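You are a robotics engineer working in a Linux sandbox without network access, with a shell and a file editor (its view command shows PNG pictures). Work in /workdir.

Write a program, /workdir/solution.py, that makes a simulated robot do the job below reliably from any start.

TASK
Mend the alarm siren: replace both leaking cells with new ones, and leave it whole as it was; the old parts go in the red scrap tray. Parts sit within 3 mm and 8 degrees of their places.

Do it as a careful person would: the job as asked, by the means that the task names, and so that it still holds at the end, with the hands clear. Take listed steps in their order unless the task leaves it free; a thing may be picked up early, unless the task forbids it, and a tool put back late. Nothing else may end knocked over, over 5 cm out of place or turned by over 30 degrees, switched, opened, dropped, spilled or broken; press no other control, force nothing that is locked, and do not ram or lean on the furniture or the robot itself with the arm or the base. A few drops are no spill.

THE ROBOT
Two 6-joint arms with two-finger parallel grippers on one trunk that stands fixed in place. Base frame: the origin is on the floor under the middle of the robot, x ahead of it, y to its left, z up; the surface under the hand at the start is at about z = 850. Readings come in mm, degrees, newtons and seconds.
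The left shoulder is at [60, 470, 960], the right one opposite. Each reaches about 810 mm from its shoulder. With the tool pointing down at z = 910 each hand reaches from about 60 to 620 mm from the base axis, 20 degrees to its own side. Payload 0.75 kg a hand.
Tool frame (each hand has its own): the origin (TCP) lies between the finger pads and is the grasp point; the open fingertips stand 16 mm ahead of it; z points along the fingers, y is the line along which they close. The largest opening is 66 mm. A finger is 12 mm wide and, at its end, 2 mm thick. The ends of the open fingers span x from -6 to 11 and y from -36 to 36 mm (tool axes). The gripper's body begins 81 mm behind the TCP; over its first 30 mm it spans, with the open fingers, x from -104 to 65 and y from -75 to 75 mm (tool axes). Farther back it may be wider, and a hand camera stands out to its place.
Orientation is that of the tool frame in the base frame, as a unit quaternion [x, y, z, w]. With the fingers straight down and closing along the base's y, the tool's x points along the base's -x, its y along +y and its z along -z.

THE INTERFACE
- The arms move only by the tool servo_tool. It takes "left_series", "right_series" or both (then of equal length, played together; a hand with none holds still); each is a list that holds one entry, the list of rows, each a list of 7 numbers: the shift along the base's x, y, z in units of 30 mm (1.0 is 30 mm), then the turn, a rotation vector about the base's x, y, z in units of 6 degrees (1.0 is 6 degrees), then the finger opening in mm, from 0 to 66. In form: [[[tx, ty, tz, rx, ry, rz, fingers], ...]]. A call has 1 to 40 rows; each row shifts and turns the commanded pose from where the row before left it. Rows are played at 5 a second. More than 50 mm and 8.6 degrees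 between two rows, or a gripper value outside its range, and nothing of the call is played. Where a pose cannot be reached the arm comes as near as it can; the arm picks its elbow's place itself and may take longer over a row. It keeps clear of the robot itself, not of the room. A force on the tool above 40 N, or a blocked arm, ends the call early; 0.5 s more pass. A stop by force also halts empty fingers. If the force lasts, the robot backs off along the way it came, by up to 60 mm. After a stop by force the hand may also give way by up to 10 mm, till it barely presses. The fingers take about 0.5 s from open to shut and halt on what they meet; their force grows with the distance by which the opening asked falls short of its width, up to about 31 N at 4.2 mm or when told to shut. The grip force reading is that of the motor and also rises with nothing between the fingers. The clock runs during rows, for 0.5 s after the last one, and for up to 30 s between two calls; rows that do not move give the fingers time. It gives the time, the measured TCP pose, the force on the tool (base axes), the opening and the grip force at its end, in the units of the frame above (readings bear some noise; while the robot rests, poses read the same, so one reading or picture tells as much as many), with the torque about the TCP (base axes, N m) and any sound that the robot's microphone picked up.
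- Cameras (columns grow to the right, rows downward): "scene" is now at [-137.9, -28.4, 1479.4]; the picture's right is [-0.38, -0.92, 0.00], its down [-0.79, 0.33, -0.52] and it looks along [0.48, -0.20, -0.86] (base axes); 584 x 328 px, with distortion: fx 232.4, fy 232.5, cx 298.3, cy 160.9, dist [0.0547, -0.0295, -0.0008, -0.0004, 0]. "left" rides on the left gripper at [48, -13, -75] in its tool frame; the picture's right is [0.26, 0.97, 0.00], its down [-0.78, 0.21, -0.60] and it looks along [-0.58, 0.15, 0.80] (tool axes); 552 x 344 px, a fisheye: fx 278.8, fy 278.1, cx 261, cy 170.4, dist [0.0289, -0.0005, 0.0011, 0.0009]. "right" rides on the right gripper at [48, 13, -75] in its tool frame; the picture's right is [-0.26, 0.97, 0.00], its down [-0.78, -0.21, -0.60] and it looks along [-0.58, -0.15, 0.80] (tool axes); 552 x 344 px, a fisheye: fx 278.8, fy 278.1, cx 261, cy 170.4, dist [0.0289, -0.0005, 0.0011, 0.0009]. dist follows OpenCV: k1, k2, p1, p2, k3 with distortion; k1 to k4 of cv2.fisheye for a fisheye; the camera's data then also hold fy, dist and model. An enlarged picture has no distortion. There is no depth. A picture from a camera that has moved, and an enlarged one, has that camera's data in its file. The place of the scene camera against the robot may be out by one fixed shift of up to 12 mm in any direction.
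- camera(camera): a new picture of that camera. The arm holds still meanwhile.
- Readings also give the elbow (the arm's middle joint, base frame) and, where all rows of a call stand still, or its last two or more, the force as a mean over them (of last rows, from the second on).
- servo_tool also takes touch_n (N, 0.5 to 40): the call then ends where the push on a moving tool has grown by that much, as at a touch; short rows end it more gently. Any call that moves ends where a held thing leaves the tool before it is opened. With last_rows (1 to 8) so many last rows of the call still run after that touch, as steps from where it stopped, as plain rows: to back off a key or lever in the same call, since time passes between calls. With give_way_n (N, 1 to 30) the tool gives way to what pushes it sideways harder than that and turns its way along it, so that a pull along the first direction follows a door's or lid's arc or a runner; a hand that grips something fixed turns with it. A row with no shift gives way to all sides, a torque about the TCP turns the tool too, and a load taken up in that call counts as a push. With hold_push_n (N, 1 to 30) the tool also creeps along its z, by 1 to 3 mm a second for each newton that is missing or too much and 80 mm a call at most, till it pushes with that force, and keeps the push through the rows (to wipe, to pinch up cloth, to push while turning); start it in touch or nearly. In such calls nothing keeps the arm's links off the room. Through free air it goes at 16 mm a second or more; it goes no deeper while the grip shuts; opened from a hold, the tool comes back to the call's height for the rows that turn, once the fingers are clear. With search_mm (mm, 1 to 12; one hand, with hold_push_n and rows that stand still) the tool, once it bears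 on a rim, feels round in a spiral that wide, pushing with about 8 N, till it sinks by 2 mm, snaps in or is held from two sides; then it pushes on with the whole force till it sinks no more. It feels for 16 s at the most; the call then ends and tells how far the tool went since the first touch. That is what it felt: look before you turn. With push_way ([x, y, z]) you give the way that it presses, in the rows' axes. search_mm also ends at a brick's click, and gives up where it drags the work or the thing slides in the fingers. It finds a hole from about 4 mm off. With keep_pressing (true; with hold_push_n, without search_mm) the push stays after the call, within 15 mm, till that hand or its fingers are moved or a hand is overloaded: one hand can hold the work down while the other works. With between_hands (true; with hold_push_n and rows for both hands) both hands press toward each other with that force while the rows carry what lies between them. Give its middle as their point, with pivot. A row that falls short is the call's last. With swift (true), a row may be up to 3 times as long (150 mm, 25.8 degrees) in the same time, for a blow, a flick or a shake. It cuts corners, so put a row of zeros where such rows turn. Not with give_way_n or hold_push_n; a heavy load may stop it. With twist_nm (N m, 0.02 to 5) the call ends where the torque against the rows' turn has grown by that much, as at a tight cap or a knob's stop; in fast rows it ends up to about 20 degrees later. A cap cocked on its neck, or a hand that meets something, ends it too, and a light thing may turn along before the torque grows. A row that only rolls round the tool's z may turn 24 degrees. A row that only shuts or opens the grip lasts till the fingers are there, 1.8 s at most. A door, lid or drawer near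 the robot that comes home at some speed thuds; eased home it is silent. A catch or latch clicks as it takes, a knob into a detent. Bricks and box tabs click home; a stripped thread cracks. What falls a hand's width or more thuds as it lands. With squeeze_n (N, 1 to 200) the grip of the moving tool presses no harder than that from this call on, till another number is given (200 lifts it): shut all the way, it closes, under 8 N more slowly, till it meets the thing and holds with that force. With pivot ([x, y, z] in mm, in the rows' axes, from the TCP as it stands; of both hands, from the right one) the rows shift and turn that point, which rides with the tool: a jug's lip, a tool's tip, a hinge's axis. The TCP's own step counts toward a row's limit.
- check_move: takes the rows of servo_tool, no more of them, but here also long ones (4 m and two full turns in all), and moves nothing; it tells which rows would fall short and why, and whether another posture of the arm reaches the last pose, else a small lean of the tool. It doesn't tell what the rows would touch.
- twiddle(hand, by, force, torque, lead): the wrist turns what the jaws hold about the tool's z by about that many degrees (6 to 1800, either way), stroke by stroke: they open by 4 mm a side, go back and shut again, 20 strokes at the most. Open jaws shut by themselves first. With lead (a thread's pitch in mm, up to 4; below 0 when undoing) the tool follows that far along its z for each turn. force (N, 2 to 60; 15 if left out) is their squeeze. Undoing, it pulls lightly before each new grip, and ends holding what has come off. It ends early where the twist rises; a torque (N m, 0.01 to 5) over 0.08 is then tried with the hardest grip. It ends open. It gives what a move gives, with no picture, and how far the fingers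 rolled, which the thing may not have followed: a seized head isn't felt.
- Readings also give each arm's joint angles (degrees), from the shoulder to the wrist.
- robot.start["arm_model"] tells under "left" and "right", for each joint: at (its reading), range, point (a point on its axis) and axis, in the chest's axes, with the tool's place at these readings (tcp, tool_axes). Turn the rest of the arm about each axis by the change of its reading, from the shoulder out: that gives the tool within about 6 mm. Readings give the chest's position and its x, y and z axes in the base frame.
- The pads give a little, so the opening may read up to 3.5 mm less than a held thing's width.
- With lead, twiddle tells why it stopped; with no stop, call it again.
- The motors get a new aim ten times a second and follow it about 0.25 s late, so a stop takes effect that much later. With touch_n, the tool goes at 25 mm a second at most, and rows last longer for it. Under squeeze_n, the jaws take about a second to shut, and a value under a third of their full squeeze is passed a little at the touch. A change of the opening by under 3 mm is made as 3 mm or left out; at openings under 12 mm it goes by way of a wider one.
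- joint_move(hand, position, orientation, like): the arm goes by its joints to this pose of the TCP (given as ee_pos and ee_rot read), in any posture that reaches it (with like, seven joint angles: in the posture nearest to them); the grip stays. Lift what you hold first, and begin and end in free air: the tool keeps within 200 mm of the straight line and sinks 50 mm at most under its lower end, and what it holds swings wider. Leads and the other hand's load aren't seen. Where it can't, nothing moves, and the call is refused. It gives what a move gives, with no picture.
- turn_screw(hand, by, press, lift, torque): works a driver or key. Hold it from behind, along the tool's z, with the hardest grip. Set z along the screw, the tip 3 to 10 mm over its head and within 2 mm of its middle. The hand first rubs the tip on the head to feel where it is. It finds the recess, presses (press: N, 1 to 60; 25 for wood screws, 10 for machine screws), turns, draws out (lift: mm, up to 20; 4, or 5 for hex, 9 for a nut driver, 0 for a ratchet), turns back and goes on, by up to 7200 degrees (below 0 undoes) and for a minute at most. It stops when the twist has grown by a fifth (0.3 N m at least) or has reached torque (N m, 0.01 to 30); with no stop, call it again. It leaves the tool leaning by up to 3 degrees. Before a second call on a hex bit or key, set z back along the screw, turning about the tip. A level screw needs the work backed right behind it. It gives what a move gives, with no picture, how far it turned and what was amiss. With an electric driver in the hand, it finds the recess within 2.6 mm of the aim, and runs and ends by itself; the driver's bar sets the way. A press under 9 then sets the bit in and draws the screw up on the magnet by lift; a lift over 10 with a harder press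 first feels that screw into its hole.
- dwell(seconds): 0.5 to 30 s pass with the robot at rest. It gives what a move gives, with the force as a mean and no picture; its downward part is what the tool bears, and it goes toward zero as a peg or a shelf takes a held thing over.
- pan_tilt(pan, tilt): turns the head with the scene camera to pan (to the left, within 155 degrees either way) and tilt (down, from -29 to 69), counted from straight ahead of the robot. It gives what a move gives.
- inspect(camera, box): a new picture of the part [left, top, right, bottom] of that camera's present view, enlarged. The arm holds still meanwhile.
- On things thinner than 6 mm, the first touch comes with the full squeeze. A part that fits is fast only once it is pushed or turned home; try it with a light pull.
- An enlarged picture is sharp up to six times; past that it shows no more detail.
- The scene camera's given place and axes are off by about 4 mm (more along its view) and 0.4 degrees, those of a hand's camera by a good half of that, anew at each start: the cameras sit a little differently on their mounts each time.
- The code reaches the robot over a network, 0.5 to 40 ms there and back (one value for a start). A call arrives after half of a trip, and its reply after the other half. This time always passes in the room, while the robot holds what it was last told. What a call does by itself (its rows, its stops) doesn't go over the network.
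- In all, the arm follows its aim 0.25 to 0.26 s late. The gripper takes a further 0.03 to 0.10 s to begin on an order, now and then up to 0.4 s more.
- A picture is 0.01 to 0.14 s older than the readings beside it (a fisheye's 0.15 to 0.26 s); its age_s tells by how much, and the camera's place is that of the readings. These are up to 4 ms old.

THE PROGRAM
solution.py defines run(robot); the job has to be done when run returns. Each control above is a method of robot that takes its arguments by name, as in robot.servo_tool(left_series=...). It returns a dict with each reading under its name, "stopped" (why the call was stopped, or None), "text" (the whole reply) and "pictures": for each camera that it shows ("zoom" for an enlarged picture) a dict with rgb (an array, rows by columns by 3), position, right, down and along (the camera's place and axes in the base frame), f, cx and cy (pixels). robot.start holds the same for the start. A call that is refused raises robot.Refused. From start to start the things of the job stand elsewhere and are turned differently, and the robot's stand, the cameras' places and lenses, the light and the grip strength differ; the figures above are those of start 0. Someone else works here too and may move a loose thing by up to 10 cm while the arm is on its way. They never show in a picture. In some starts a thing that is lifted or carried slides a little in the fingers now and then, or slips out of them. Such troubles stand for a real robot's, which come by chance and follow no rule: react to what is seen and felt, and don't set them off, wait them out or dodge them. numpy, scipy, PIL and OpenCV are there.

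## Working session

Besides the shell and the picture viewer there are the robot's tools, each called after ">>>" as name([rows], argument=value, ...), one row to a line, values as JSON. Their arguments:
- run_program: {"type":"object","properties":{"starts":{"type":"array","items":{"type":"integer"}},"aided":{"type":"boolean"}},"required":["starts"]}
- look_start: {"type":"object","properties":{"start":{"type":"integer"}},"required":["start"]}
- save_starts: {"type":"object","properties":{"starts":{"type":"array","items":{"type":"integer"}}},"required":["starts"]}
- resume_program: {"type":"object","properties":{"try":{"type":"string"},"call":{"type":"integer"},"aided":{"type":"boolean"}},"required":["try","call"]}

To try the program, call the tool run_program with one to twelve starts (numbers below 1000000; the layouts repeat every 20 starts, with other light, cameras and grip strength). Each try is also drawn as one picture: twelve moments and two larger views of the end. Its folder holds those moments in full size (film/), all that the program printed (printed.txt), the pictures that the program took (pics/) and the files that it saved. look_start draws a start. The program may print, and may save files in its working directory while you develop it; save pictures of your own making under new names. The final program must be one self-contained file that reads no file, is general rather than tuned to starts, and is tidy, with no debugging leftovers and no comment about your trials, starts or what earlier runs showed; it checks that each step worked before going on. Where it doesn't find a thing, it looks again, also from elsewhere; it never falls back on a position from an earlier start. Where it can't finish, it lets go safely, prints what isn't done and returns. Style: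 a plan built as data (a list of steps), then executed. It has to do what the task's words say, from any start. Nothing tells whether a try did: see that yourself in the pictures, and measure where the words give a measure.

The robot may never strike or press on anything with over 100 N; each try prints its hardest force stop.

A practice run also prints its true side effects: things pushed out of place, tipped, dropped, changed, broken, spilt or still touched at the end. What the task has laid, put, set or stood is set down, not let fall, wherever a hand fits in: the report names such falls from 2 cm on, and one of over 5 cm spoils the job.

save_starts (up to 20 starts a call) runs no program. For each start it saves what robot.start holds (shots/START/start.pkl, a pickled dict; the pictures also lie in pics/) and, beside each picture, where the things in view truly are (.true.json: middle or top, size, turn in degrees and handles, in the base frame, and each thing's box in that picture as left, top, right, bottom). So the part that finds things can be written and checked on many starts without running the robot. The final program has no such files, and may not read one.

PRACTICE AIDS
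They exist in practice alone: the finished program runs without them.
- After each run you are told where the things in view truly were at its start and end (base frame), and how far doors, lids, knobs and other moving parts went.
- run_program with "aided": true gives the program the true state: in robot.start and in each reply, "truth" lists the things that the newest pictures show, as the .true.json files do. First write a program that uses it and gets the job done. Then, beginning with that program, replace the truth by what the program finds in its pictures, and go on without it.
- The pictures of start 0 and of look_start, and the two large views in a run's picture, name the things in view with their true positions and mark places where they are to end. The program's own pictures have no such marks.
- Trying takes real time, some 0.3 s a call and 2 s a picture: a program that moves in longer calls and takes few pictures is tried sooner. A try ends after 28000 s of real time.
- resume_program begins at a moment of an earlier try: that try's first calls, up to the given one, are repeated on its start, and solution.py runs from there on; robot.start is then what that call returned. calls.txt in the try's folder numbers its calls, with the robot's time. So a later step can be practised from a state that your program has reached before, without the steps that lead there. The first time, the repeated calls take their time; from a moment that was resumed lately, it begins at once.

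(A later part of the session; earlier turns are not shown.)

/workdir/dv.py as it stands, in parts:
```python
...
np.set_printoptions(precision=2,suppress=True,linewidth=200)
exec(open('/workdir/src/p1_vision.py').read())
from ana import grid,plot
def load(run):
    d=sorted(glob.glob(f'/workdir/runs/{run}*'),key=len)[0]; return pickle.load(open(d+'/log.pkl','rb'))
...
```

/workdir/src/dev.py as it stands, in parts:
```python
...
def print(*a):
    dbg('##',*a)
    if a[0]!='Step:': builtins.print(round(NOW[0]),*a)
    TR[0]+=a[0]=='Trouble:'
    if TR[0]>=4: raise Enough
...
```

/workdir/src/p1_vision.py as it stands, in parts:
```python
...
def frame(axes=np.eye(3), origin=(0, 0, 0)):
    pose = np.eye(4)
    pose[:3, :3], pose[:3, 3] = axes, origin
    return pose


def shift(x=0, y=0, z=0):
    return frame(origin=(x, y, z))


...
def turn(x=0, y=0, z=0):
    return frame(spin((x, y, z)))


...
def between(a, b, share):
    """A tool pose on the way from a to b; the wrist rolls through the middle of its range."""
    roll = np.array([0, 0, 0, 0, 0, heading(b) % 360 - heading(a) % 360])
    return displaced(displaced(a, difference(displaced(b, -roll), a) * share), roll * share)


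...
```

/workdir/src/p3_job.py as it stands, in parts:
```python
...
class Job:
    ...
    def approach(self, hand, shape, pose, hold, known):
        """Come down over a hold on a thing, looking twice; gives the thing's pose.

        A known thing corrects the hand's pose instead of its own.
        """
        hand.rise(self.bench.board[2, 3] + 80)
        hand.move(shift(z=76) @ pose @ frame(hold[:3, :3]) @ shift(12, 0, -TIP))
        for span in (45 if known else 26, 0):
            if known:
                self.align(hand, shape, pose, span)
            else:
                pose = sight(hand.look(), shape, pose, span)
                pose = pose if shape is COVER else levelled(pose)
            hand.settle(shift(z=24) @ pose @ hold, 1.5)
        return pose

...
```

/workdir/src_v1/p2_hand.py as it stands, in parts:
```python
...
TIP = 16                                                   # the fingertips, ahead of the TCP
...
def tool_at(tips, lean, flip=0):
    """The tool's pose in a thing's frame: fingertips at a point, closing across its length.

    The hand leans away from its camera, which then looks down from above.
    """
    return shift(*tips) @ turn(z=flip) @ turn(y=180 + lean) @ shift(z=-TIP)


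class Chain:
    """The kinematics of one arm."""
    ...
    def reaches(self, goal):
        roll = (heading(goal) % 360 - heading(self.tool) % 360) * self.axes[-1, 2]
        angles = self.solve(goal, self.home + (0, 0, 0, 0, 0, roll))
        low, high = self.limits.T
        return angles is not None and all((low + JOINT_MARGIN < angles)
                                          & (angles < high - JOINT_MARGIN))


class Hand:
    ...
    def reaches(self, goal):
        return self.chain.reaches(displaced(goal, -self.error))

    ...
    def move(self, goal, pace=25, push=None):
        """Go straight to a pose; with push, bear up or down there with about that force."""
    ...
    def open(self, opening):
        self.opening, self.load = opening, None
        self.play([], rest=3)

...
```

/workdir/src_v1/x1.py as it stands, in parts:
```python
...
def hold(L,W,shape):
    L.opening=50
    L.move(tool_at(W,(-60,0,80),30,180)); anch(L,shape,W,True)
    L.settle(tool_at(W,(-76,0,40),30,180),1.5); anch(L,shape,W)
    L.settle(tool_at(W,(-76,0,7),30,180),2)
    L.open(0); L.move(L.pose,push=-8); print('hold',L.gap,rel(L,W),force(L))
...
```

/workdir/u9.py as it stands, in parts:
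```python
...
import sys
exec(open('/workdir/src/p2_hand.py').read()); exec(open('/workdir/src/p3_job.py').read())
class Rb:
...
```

>>> run_program(starts=[0,8,9,4,17,2])

```text
start 0: the program ran to its end; ended at 381 s after 319 calls; force stops 0; side effects: none; picture: runs/016_start0/film.png
truly, at the start (base frame, mm): new green cell middle [292.0, -165.0, 870.0], turned -90.0 degrees; new green cell middle [348.0, -165.0, 870.0], turned -90.0 degrees; siren cover middle [317.0, -30.0, 887.0], turned -90.0 degrees; red scrap tray top [337.0, 155.0, 862.0], turned -90.0 degrees; red scrap tray middle [337.0, 155.0, 869.0], turned -90.0 degrees; alarm siren base middle [317.0, -27.0, 870.0], turned -90.0 degrees; narrow blue kit board middle [325.0, -40.0, 858.0], turned -90.0 degrees; preheater dial middle [511.0, 44.0, 874.0], turned to 0.0 degrees (shut 0.0, open 240.0); preheater power key middle [520.0, 0.0, 876.0], slid to -0.0 (shut 0.0, open 2.0); pliers middle [513.0, -109.0, 858.0], turned -70.0 degrees; iron cord middle [576.0, -304.0, 856.0]; siren leaflet middle [359.0, -551.0, 983.0], turned -92.0 degrees; board preheater middle [600.0, 90.0, 875.0], turned -90.0 degrees; flux brush middle [598.0, -402.0, 854.0], turned 2.0 degrees; lacquer brush middle [598.0, -422.0, 854.0], turned 2.0 degrees; soldering iron middle [701.0, -215.0, 891.0], turned -90.0 degrees
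truly, at the end (base frame, mm): new green cell middle [304.0, -47.0, 876.0], turned -91.0 degrees; new green cell middle [332.0, -47.0, 875.0], turned -91.0 degrees; siren cover middle [318.0, -30.0, 887.0], turned -91.0 degrees; leaking cell middle [361.0, 153.0, 869.0], turned -89.0 degrees; leaking cell middle [307.0, 156.0, 869.0], turned -89.0 degrees; red scrap tray top [334.0, 155.0, 862.0], turned -90.0 degrees; red scrap tray middle [334.0, 155.0, 869.0], turned -90.0 degrees; narrow blue kit board middle [325.0, -40.0, 858.0], turned -90.0 degrees; alarm siren base middle [318.0, -27.0, 870.0], turned -91.0 degrees; pliers middle [513.0, -109.0, 858.0], turned -70.0 degrees; preheater dial middle [511.0, 44.0, 874.0], turned to 0.0 degrees (shut 0.0, open 240.0); iron cord middle [576.0, -304.0, 856.0]; preheater power key middle [520.0, 0.0, 876.0], slid to -0.0 (shut 0.0, open 2.0); siren leaflet middle [359.0, -551.0, 983.0], turned -92.0 degrees; board preheater middle [600.0, 90.0, 875.0], turned -90.0 degrees; preheater plug middle [690.0, 297.0, 901.0], turned -90.0 degrees
truly, parts that move: preheater dial turns from 0 (shut) to 240 (open) degrees: 0 at the start, 0 to 0 on the way, 0 at the end; preheater power key slides from 0 (shut) to 2 (open) mm: -0 at the start, -0 to -0 on the way, -0 at the end
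381 The siren is mended and the leaking cells are in the tray.

start 8: the program ran to its end; ended at 341 s after 276 calls; force stops 0; side effects: none; picture: runs/016_start8/film.png
truly, at the start (base frame, mm): new green cell middle [292.0, -215.0, 870.0], turned -90.0 degrees; new green cell middle [348.0, -215.0, 870.0], turned -90.0 degrees; siren cover middle [317.0, -80.0, 887.0], turned -90.0 degrees; red scrap tray top [337.0, 105.0, 862.0], turned -90.0 degrees; red scrap tray middle [337.0, 105.0, 869.0], turned -90.0 degrees; alarm siren base middle [317.0, -77.0, 870.0], turned -90.0 degrees; narrow blue kit board middle [325.0, -90.0, 858.0], turned -90.0 degrees; iron cord middle [575.0, -354.0, 856.0]; flux brush middle [598.0, -452.0, 854.0], turned 2.0 degrees; lacquer brush middle [598.0, -472.0, 854.0], turned 2.0 degrees; siren leaflet middle [345.0, -653.0, 983.0], turned -81.0 degrees; preheater dial middle [511.0, -6.0, 874.0], turned to 0.0 degrees (shut 0.0, open 240.0); preheater power key middle [520.0, -50.0, 876.0], slid to -0.0 (shut 0.0, open 2.0); small solder reel middle [645.0, -515.0, 866.0], turned -90.0 degrees; pliers middle [513.0, -159.0, 858.0], turned -70.0 degrees; soldering iron middle [701.0, -265.0, 891.0], turned -90.0 degrees
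truly, at the end (base frame, mm): new green cell middle [306.0, -98.0, 875.0], turned -91.0 degrees; new green cell middle [334.0, -98.0, 875.0], turned -91.0 degrees; siren cover middle [321.0, -80.0, 887.0], turned -91.0 degrees; leaking cell middle [364.0, 105.0, 869.0], turned -89.0 degrees; leaking cell middle [311.0, 105.0, 869.0], turned -90.0 degrees; red scrap tray top [339.0, 105.0, 862.0], turned -90.0 degrees; red scrap tray middle [339.0, 105.0, 869.0], turned -90.0 degrees; narrow blue kit board middle [325.0, -90.0, 858.0], turned -90.0 degrees; alarm siren base middle [321.0, -77.0, 870.0], turned -91.0 degrees; pliers middle [513.0, -159.0, 858.0], turned -70.0 degrees; preheater dial middle [511.0, -6.0, 874.0], turned to 0.0 degrees (shut 0.0, open 240.0); iron cord middle [575.0, -354.0, 856.0]; preheater power key middle [520.0, -50.0, 876.0], slid to -0.0 (shut 0.0, open 2.0); board preheater middle [600.0, 40.0, 875.0], turned -90.0 degrees; preheater plug middle [690.0, 247.0, 901.0], turned -90.0 degrees; preheater cord middle [667.0, 181.0, 872.0]
truly, parts that move: preheater dial turns from 0 (shut) to 240 (open) degrees: 0 at the start, 0 to 0 on the way, 0 at the end; preheater power key slides from 0 (shut) to 2 (open) mm: -0 at the start, -0 to -0 on the way, -0 at the end
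341 The siren is mended and the leaking cells are in the tray.

start 9: the program ran to its end; ended at 23 s after 21 calls; force stops 0; side effects: none; picture: runs/016_start9/film.png
truly, at the start (base frame, mm): new green cell middle [392.0, -265.0, 870.0], turned -90.0 degrees; new green cell middle [448.0, -265.0, 870.0], turned -90.0 degrees; siren cover middle [417.0, -130.0, 887.0], turned -90.0 degrees; red scrap tray top [437.0, 55.0, 862.0], turned -90.0 degrees; red scrap tray middle [437.0, 55.0, 869.0], turned -90.0 degrees; alarm siren base middle [417.0, -127.0, 870.0], turned -90.0 degrees; narrow blue kit board middle [425.0, -140.0, 858.0], turned -90.0 degrees; pliers middle [613.0, -209.0, 858.0], turned -70.0 degrees; preheater dial middle [611.0, -56.0, 874.0], turned to 0.0 degrees (shut 0.0, open 240.0); preheater power key middle [620.0, -100.0, 876.0], slid to -0.0 (shut 0.0, open 2.0); iron cord middle [675.0, -404.0, 856.0]; siren leaflet middle [447.0, -710.0, 983.0], turned -91.0 degrees
truly, at the end (base frame, mm): new green cell middle [392.0, -265.0, 870.0], turned -90.0 degrees; new green cell middle [448.0, -265.0, 870.0], turned -90.0 degrees; siren cover middle [417.0, -130.0, 887.0], turned -90.0 degrees; red scrap tray top [437.0, 55.0, 862.0], turned -90.0 degrees; red scrap tray middle [437.0, 55.0, 869.0], turned -90.0 degrees; narrow blue kit board middle [425.0, -140.0, 858.0], turned -90.0 degrees; alarm siren base middle [417.0, -127.0, 870.0], turned -90.0 degrees; pliers middle [613.0, -209.0, 858.0], turned -70.0 degrees; preheater dial middle [611.0, -56.0, 874.0], turned to 0.0 degrees (shut 0.0, open 240.0); iron cord middle [675.0, -404.0, 856.0]; preheater power key middle [620.0, -100.0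, 876.0], slid to -0.0 (shut 0.0, open 2.0); board preheater middle [700.0, -10.0, 875.0], turned -90.0 degrees; preheater plug middle [790.0, 197.0, 901.0], turned -90.0 degrees; preheater cord middle [767.0, 131.0, 872.0]; soldering iron middle [801.0, -315.0, 891.0], turned -90.0 degrees; flux brush middle [698.0, -502.0, 854.0], turned 2.0 degrees
truly, parts that move: preheater dial turns from 0 (shut) to 240 (open) degrees: 0 at the start, 0 to 0 on the way, 0 at the end; preheater power key slides from 0 (shut) to 2 (open) mm: -0 at the start, -0 to -0 on the way, -0 at the end
22 Trouble: the left arm cannot reach that far
22 Trouble: the left arm cannot reach that far
22 Trouble: the left arm cannot reach that far
22 Trouble: the left arm cannot reach that far

start 4: the program ran to its end; ended at 384 s after 312 calls; force stops 0; side effects: none; picture: runs/016_start4/film.png
truly, at the start (base frame, mm): new green cell middle [342.0, -215.0, 870.0], turned -90.0 degrees; new green cell middle [398.0, -215.0, 870.0], turned -90.0 degrees; siren cover middle [367.0, -80.0, 887.0], turned -90.0 degrees; red scrap tray top [387.0, 105.0, 862.0], turned -90.0 degrees; alarm siren base middle [367.0, -77.0, 870.0], turned -90.0 degrees; red scrap tray middle [387.0, 105.0, 869.0], turned -90.0 degrees; narrow blue kit board middle [375.0, -90.0, 858.0], turned -90.0 degrees; preheater dial middle [561.0, -6.0, 874.0], turned to 0.0 degrees (shut 0.0, open 240.0); preheater power key middle [570.0, -50.0, 876.0], slid to -0.0 (shut 0.0, open 2.0); pliers middle [563.0, -159.0, 858.0], turned -70.0 degrees; board preheater middle [650.0, 40.0, 875.0], turned -90.0 degrees
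truly, at the end (base frame, mm): new green cell middle [357.0, -98.0, 875.0], turned -92.0 degrees; new green cell middle [385.0, -99.0, 875.0], turned -92.0 degrees; siren cover middle [371.0, -81.0, 887.0], turned -92.0 degrees; leaking cell middle [412.0, 105.0, 869.0], turned -90.0 degrees; leaking cell middle [363.0, 104.0, 869.0], turned -90.0 degrees; red scrap tray top [388.0, 105.0, 862.0], turned -90.0 degrees; red scrap tray middle [388.0, 105.0, 869.0], turned -90.0 degrees; narrow blue kit board middle [375.0, -90.0, 858.0], turned -90.0 degrees; alarm siren base middle [371.0, -78.0, 870.0], turned -92.0 degrees; pliers middle [563.0, -159.0, 858.0], turned -70.0 degrees; preheater dial middle [561.0, -6.0, 874.0], turned to 0.0 degrees (shut 0.0, open 240.0); iron cord middle [625.0, -354.0, 856.0]; preheater power key middle [570.0, -50.0, 876.0], slid to -0.0 (shut 0.0, open 2.0); board preheater middle [650.0, 40.0, 875.0], turned -90.0 degrees; preheater plug middle [740.0, 247.0, 901.0], turned -90.0 degrees; preheater cord middle [717.0, 181.0, 872.0]
truly, parts that move: preheater dial turns from 0 (shut) to 240 (open) degrees: 0 at the start, 0 to 0 on the way, 0 at the end; preheater power key slides from 0 (shut) to 2 (open) mm: -0 at the start, -0 to -0 on the way, -0 at the end
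384 The siren is mended and the leaking cells are in the tray.

start 17: the program ran to its end; ended at 397 s after 319 calls; force stops 0; side effects: none; picture: runs/016_start17/film.png
truly, at the start (base frame, mm): new green cell middle [292.0, -65.0, 870.0], turned -90.0 degrees; new green cell middle [348.0, -65.0, 870.0], turned -90.0 degrees; siren cover middle [317.0, 70.0, 887.0], turned -90.0 degrees; red scrap tray top [337.0, 255.0, 862.0], turned -90.0 degrees; alarm siren base middle [317.0, 73.0, 870.0], turned -90.0 degrees; red scrap tray middle [337.0, 255.0, 869.0], turned -90.0 degrees; narrow blue kit board middle [325.0, 60.0, 858.0], turned -90.0 degrees; preheater dial middle [511.0, 144.0, 874.0], turned to 0.0 degrees (shut 0.0, open 240.0); preheater power key middle [520.0, 100.0, 876.0], slid to -0.0 (shut 0.0, open 2.0); pliers middle [513.0, -9.0, 858.0], turned -70.0 degrees; board preheater middle [600.0, 190.0, 875.0], turned -90.0 degrees; iron cord middle [576.0, -204.0, 856.0]; preheater cord middle [667.0, 331.0, 872.0]; soldering iron middle [701.0, -115.0, 891.0], turned -90.0 degrees; glass dish middle [670.0, -5.0, 857.0], turned -90.0 degrees
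truly, at the end (base frame, mm): new green cell middle [302.0, 50.0, 876.0], turned -89.0 degrees; new green cell middle [330.0, 51.0, 875.0], turned -89.0 degrees; siren cover middle [316.0, 68.0, 887.0], turned -90.0 degrees; leaking cell middle [361.0, 253.0, 869.0], turned -90.0 degrees; leaking cell middle [311.0, 255.0, 869.0], turned -90.0 degrees; red scrap tray top [337.0, 254.0, 862.0], turned -90.0 degrees; red scrap tray middle [337.0, 254.0, 869.0], turned -90.0 degrees; narrow blue kit board middle [325.0, 60.0, 858.0], turned -90.0 degrees; alarm siren base middle [316.0, 71.0, 870.0], turned -89.0 degrees; pliers middle [513.0, -9.0, 858.0], turned -70.0 degrees; preheater dial middle [511.0, 144.0, 874.0], turned to 0.0 degrees (shut 0.0, open 240.0); iron cord middle [576.0, -204.0, 856.0]; preheater power key middle [520.0, 100.0, 876.0], slid to -0.0 (shut 0.0, open 2.0); board preheater middle [600.0, 190.0, 875.0], turned -90.0 degrees; preheater plug middle [690.0, 397.0, 901.0], turned -90.0 degrees; preheater cord middle [667.0, 331.0, 872.0]
truly, parts that move: preheater dial turns from 0 (shut) to 240 (open) degrees: 0 at the start, 0 to 0 on the way, 0 at the end; preheater power key slides from 0 (shut) to 2 (open) mm: -0 at the start, -0 to -0 on the way, -0 at the end
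397 The siren is mended and the leaking cells are in the tray.

start 2: the program ran to its end; ended at 371 s after 305 calls; force stops 0; side effects: none; picture: runs/016_start2/film.png
truly, at the start (base frame, mm): new green cell middle [292.0, -165.0, 870.0], turned -90.0 degrees; new green cell middle [348.0, -165.0, 870.0], turned -90.0 degrees; siren cover middle [317.0, -30.0, 887.0], turned -90.0 degrees; red scrap tray top [337.0, 155.0, 862.0], turned -90.0 degrees; alarm siren base middle [317.0, -27.0, 870.0], turned -90.0 degrees; red scrap tray middle [337.0, 155.0, 869.0], turned -90.0 degrees; narrow blue kit board middle [325.0, -40.0, 858.0], turned -90.0 degrees; preheater dial middle [511.0, 44.0, 874.0], turned to 0.0 degrees (shut 0.0, open 240.0); preheater power key middle [520.0, 0.0, 876.0], slid to -0.0 (shut 0.0, open 2.0); pliers middle [513.0, -109.0, 858.0], turned -70.0 degrees; board preheater middle [600.0, 90.0, 875.0], turned -90.0 degrees; iron cord middle [576.0, -304.0, 856.0]; soldering iron middle [701.0, -215.0, 891.0], turned -90.0 degrees; flux brush middle [598.0, -402.0, 854.0], turned 2.0 degrees
truly, at the end (base frame, mm): new green cell middle [304.0, -48.0, 875.0], turned -91.0 degrees; new green cell middle [332.0, -48.0, 875.0], turned -91.0 degrees; siren cover middle [318.0, -30.0, 887.0], turned -91.0 degrees; leaking cell middle [361.0, 154.0, 869.0], turned -90.0 degrees; leaking cell middle [313.0, 154.0, 869.0], turned -90.0 degrees; red scrap tray top [336.0, 155.0, 862.0], turned -90.0 degrees; red scrap tray middle [336.0, 155.0, 869.0], turned -90.0 degrees; narrow blue kit board middle [325.0, -40.0, 858.0], turned -90.0 degrees; alarm siren base middle [318.0, -27.0, 870.0], turned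 -91.0 degrees; pliers middle [513.0, -109.0, 858.0], turned -70.0 degrees; preheater dial middle [511.0, 44.0, 874.0], turned to 0.0 degrees (shut 0.0, open 240.0); iron cord middle [576.0, -304.0, 856.0]; preheater power key middle [520.0, 0.0, 876.0], slid to -0.0 (shut 0.0, open 2.0); board preheater middle [600.0, 90.0, 875.0], turned -90.0 degrees; preheater plug middle [690.0, 297.0, 901.0], turned -90.0 degrees; preheater cord middle [667.0, 231.0, 872.0]
truly, parts that move: preheater dial turns from 0 (shut) to 240 (open) degrees: 0 at the start, 0 to 0 on the way, 0 at the end; preheater power key slides from 0 (shut) to 2 (open) mm: -0 at the start, -0 to -0 on the way, -0 at the end
371 The siren is mended and the leaking cells are in the tray.
```

```bash
cd /workdir; cat runs/016_start9/dbg.txt | cut -c1-170 | head -30; echo; sed -n '/put the cover on/,$p' runs/016_start0/dbg.txt | cut -c1-170 | tail -32
```

```text
   5.0 v0       mv r tips [170.   0. 240.] miss [-0.9  2.9 -2.5 -0.7 -1.5  0.1] push None F [-0.6 -0.1 -2.1] gap 66.0
   8.7 v0       mv l tips [-320.    0.  200.] miss [-2.4  0.8  0.1  0.   1.4  0.3] push None F [ 5.9 -3.8  2.4] gap 66.0
   8.7 v1    bench [433.5, -135.1, 865.9] open False siren None cover [-9, -7, 0] tray [-195, 11, 0] old [] new [[126, -32, -2], [126, 25, -2]]
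   8.7 v1   ## Step: calibrate the hand cameras
  11.5 v1       mv l tips [-160.  -10.  160.] miss [ 2.5 -2.7 -4.4 -0.3  0.9 -0.1] push None F [-6.4  6.6 -3.7] gap 66.0
  14.3 v3     mount left [46.6, -10.6, -74.0, -36.6, -0.0, 75.1] [0.8, 0.97]
  16.1 v3       mv r tips [130.  30. 160.] miss [ 1.3 -2.4 -3.4 -0.5 -0.2 -0.5] push None F [ 0.4 -0.2  1.6] gap 66.0
  18.6 v5     mount right [43.3, 13.1, -77.0, -36.6, -0.1, 104.9] [1.0, 0.91]
  20.1 v5       mv r tips [170.   0. 240.] miss [-0.7 -0.4  2.3  0.4  0.1 -0.2] push None F [ 0.1  0.5 -2. ] gap 39.9
  22.0 v5       mv l tips [-320.   -0.  200.] miss [-3.6  0.9  5.3  0.3 -0.3  0.4] push None F [ 5.5 -3.5  2.5] gap 39.9
  22.0 v6    bench [433.7, -135.2, 865.7] open False siren [-9, -7, 0] cover [-9, -7, 0] tray [-195, 11, 0] old [] new [[126, -32, -2], [126, 25, -3]]
  22.0 v6   ## Step: take the cover off
  22.0 v6       mv l tips [ 0.9 -6.7 82. ] miss [-322.1    7.5  124.7    0.3    9.7    0.4] push None F [ 5.5 -3.5  2.5] gap 39.9
  22.0 v6   ## Trouble: the left arm cannot reach that far
  22.0 v7    bench [433.7, -135.2, 865.7] open False siren [-9, -7, 0] cover [-9, -7, 0] tray [-195, 11, 0] old [] new [[126, -32, -2], [126, 25, -3]]
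  22.0 v7   ## Step: take the cover off
  22.0 v7       mv l tips [ 1.  -6.7 82. ] miss [-322.1    7.5  124.6    0.3    9.7    0.4] push None F [ 5.5 -3.5  2.5] gap 39.9
  22.0 v7   ## Trouble: the left arm cannot reach that far
  22.0 v8    bench [433.7, -135.2, 865.6] open False siren [-9, -7, 0] cover [-9, -7, 0] tray [-195, 11, 0] old [] new [[126, -32, -2], [126, 25, -3]]
  22.0 v8   ## Step: take the cover off
  22.0 v8       mv l tips [ 0.9 -6.7 82. ] miss [-322.2    7.4  124.7    0.3    9.7    0.4] push None F [ 5.5 -3.5  2.5] gap 39.9
  22.0 v8   ## Trouble: the left arm cannot reach that far
  22.0 v9    bench [433.7, -135.2, 865.7] open False siren [-9, -7, 0] cover [-9, -7, 0] tray [-195, 11, 0] old [] new [[126, -32, -2], [126, 25, -2]]
  22.0 v9   ## Step: take the cover off
  22.0 v9       mv l tips [ 1.  -6.7 82. ] miss [-322.2    7.4  124.7    0.3    9.7    0.4] push None F [ 5.5 -3.5  2.5] gap 39.9
  22.0 v9   ## Trouble: the left arm cannot reach that far

 347.2 v51   sight cover (0,) 1.0 [-0.0, -0.2, -0.1, 0.2, -0.1, -0.1]
 348.4 v51      mv r tips [-14.9  68.   20.6] miss [ 0.2 -0.3  1.2 -0.4 -0.1 -0. ] push None F [-0.7 -0.7  1.4] gap 66.0
 349.5 v51      mv r tips [-14.9  68.   15.6] miss [-1.1  0.8  2.2 -0.2  0.1 -0.1] push None F [0.8 0.3 1.6] gap 66.0
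 350.6 v51      mv r tips [-14.9  68.   10.6] miss [-0.4  0.3  1.6  0.3  0.1 -0.2] push None F [0.8 0.4 1.8] gap 66.0
 351.7 v51      mv r tips [-14.9  68.    6.6] miss [-0.1 -0.6 -1.3 -0.1 -0.1  0.3] push None F [-0.2  0.5  1.3] gap 66.0
 353.0 v51    shut right 57.1 31.1
 354.7 v51      mv r tips [-14.9  67.5  43.8] miss [ 0.7 -0.  -2.8 -0.2 -0.5  0. ] push None F [-0.1  0.2 -3.6] gap 57.1
 354.7 v52   sight cover () 1.0 [0.2, -0.6, 0.1, -0.5, -0.1, 0.1]
 356.1 v52      mv r tips [-14.7  30.5  42.2] miss [-2.2  0.6 -0.7 -0.2  0.1  0.7] push None F [ 4.9  5.2 -1.4] gap 57.1
 357.4 v52      mv r tips [-15.2  -6.4  43.6] miss [-0.2 -0.6  1.6  0.2  0.2  0.1] push None F [ 3.7  5.6 -1.6] gap 57.1
 357.4 v53   sight cover () 1.0 [0.0, -0.0, -0.0, -0.1, -0.0, 0.0]
 357.4 v54   sight open siren () 0.96 [-0.1, 0.0, 0.0, -0.0, -0.0, 0.1]
 358.6 v54      mv r tips [-15.2  -6.4  31.6] miss [ 0.  -0.1  1.6  0.1 -0.2 -0.4] push None F [0.7 0.8 1. ] gap 57.1
 359.7 v54      mv r tips [-15.2  -6.4  31.6] miss [ 0.8 -0.4 -0.3  0.1 -0.2 -0.6] push None F [0.5 1.3 0.6] gap 57.1
 360.8 v54      mv r tips [-15.2  -6.4  31.6] miss [ 0.3 -1.6 -0.9 -0.3 -0.3  0.3] push None F [-3.6 -4.3 -1.1] gap 57.1
 361.9 v54      mv r tips [-15.2  -6.4  31.6] miss [-1.5 -0.3  1.8  0.1  0.5  0. ] push None F [ 1.4  2.5 -2.6] gap 57.1
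 363.0 v54      mv r tips [-15.2  -6.4  31.6] miss [-1.5  0.6  1.9  0.4  0.5  0.2] push None F [0.8 1.8 0.3] gap 57.1
 364.1 v54      mv r tips [-15.2  -6.4  31.6] miss [ 0.4 -0.8  0.4  0.1 -0.1  0.4] push None F [-1.9 -2.2 -0.2] gap 57.1
 365.2 v54      mv r tips [-15.2  -6.4  27.6] miss [ 2.7 -1.4 -1.4  0.1 -0.4  0.2] push None F [0.1 0.9 0.6] gap 57.1
 366.3 v54      mv r tips [-15.2  -6.4  23.6] miss [ 1.4 -1.6 -0.8 -0.2 -0.1 -0.1] push None F [-2.8 -3.2 -0.7] gap 57.1
 367.9 v54      mv r tips [-15.2  -6.4  15.6] miss [ 0.  -0.   2.7  0.2  0.3 -0.1] push 0 F [-0.5  0.4  5.3] gap 57.1
 368.9 v54      mv r tips [-15.2  -6.4  15.6] miss [-0.3  0.1  2.6  0.   0.1 -0. ] push -3 F [-3.5 -3.8  6.5] gap 57.1
 370.1 v54      mv r tips [-15.2  -6.4  15.6] miss [-0.3  0.2  2.5  0.1  0.3  0. ] push -6 F [-0.7  0.3 14.5] gap 57.1
 371.2 v54      mv r tips [-15.2  -6.4  15.6] miss [-0.3  0.3  2.4  0.1  0.3  0. ] push -9 F [-0.  -0.4 17. ] gap 57.1
 372.3 v54      mv r tips [-15.2  -6.4  15.6] miss [-0.2  0.2  2.4  0.1  0.2  0.1] push -12 F [-1.6 -2.1 18.4] gap 57.1
 373.4 v54     ! heard: snap
 373.4 v54      mv r tips [-15.2  -6.4  15.6] miss [-0.1 -0.   1.5  0.1  0.1  0.1] push -15 F [-1.2 -2.  23.4] gap 57.1
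 374.5 v54      mv r tips [-15.3  -6.4  17.1] miss [-0.1 -0.2 -0.1 -0.1  0.1 -0.1] push 0 F [-0.5 -0.4  8.1] gap 57.1
 378.6 v54      mv r tips [-15.7  -7.3  65. ] miss [-1.3  0.6 -1.1 -0.1 -0.2  0.1] push None F [ 0.1 -0.2 -2.6] gap 66.0
 381.1 v54      mv r tips [170.   0. 240.] miss [-3.5 -1.2  4.8  0.7  0.9  0.7] push None F [-0.5  0.2 -2.3] gap 66.0
 381.1 v55   bench [332.0, -33.6, 852.8] open False siren [-10, -7, -1] cover [-10, -6, -1] tray [-194, 8, -2] old [[-206, -20, -175], [-204, 34, -175]] new []
 381.1 v55  ## The siren is mended and the leaking cells are in the tray.
```

View /workdir/runs/016_start0/film.png

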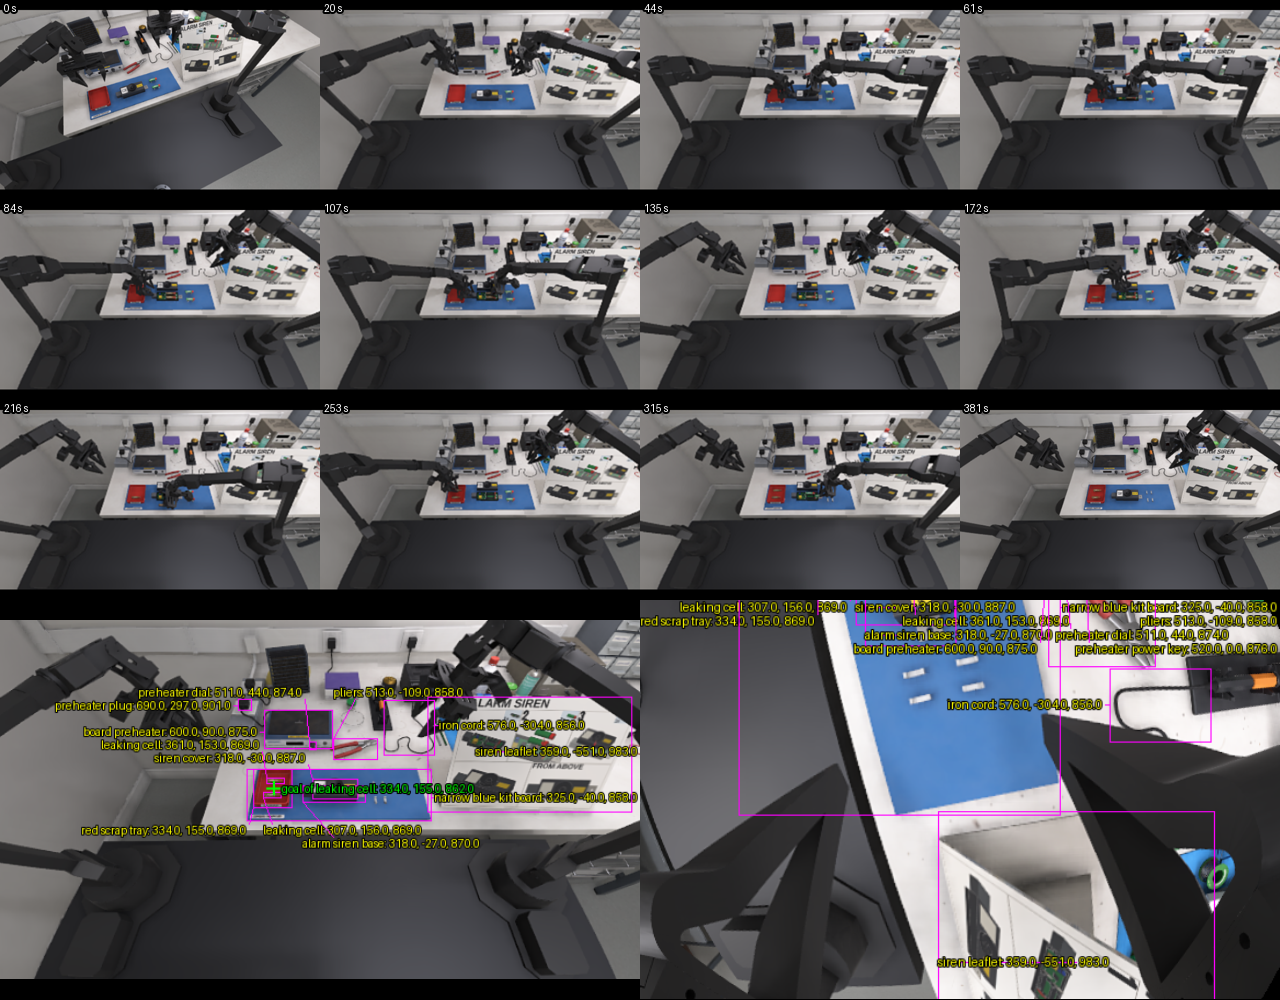

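```bash
cd /workdir && cat > ed.py <<'E'
def sub(f,a,b):
    s=open(f).read(); assert s.count(a)==1,(f,a,s.count(a)); open(f,'w').write(s.replace(a,b))
V='/workdir/src/p1_vision.py'; H='/workdir/src/p2_hand.py'; J='/workdir/src/p3_job.py'; D='/workdir/src/dev.py'
E
python - <<'E'
from ed import *
sub(J,'''        hand.move(shift(z=76) @ pose @ frame(hold[:3, :3]) @ shift(12, 0, -TIP))
''','''        over_middle = shift(z=76) @ pose @ frame(hold[:3, :3]) @ shift(12, 0, -TIP)
        over_hold = shift(z=60) @ pose @ hold
        vantages = (between(over_middle, over_hold, share) for share in np.arange(0, 1, 0.1))
        hand.move(next(filter(hand.reaches, vantages), over_hold))
''')
E
./mk.sh; cat > u10.py <<'E'
from dv import *
exec(open('/workdir/src/p2_hand.py').read()); exec(open('/workdir/src/p3_job.py').read())
st=pickle.load(open(f'shots/9/start.pkl','rb')); B=shift(425,-140,858)@turn(z=-90)
c=Chain(st,'left'); print(c.limits.T)
for lean in(30,20,8):
  for z in(7,77,130):
    print(lean,z,[max([x for x in range(-260,200,5) if c.reaches(B@tool_at((x,y,z),lean,180))],default=None) for y in(-75,-8,70)])
c=Chain(st,'right')
for lean in(20,8):
  for z in(7,77):
    print('R',lean,z,[min([x for x in range(-300,200,5) if c.reaches(B@tool_at((x,y,z),lean,0))],default=None) for y in(-75,-8,70)])
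E
python u10.py
```

```text
1196 solution.py
[[-175. -104.    2. -175. -105. -175.]
 [ 175.   70.  178.  175.  126.  175.]]
30 7 [10, -35, -110]
30 77 [-10, -55, -130]
30 130 [-30, -80, -160]
20 7 [-30, -75, -145]
20 77 [-50, -95, -170]
20 130 [-70, -120, -205]
8 7 [-75, -120, -195]
8 77 [-95, -145, -220]
8 130 [-120, -170, -255]
R 20 7 [-250, -205, -135]
R 20 77 [-230, -185, -110]
R 8 7 [-205, -160, -85]
R 8 77 [-185, -135, -60]
```

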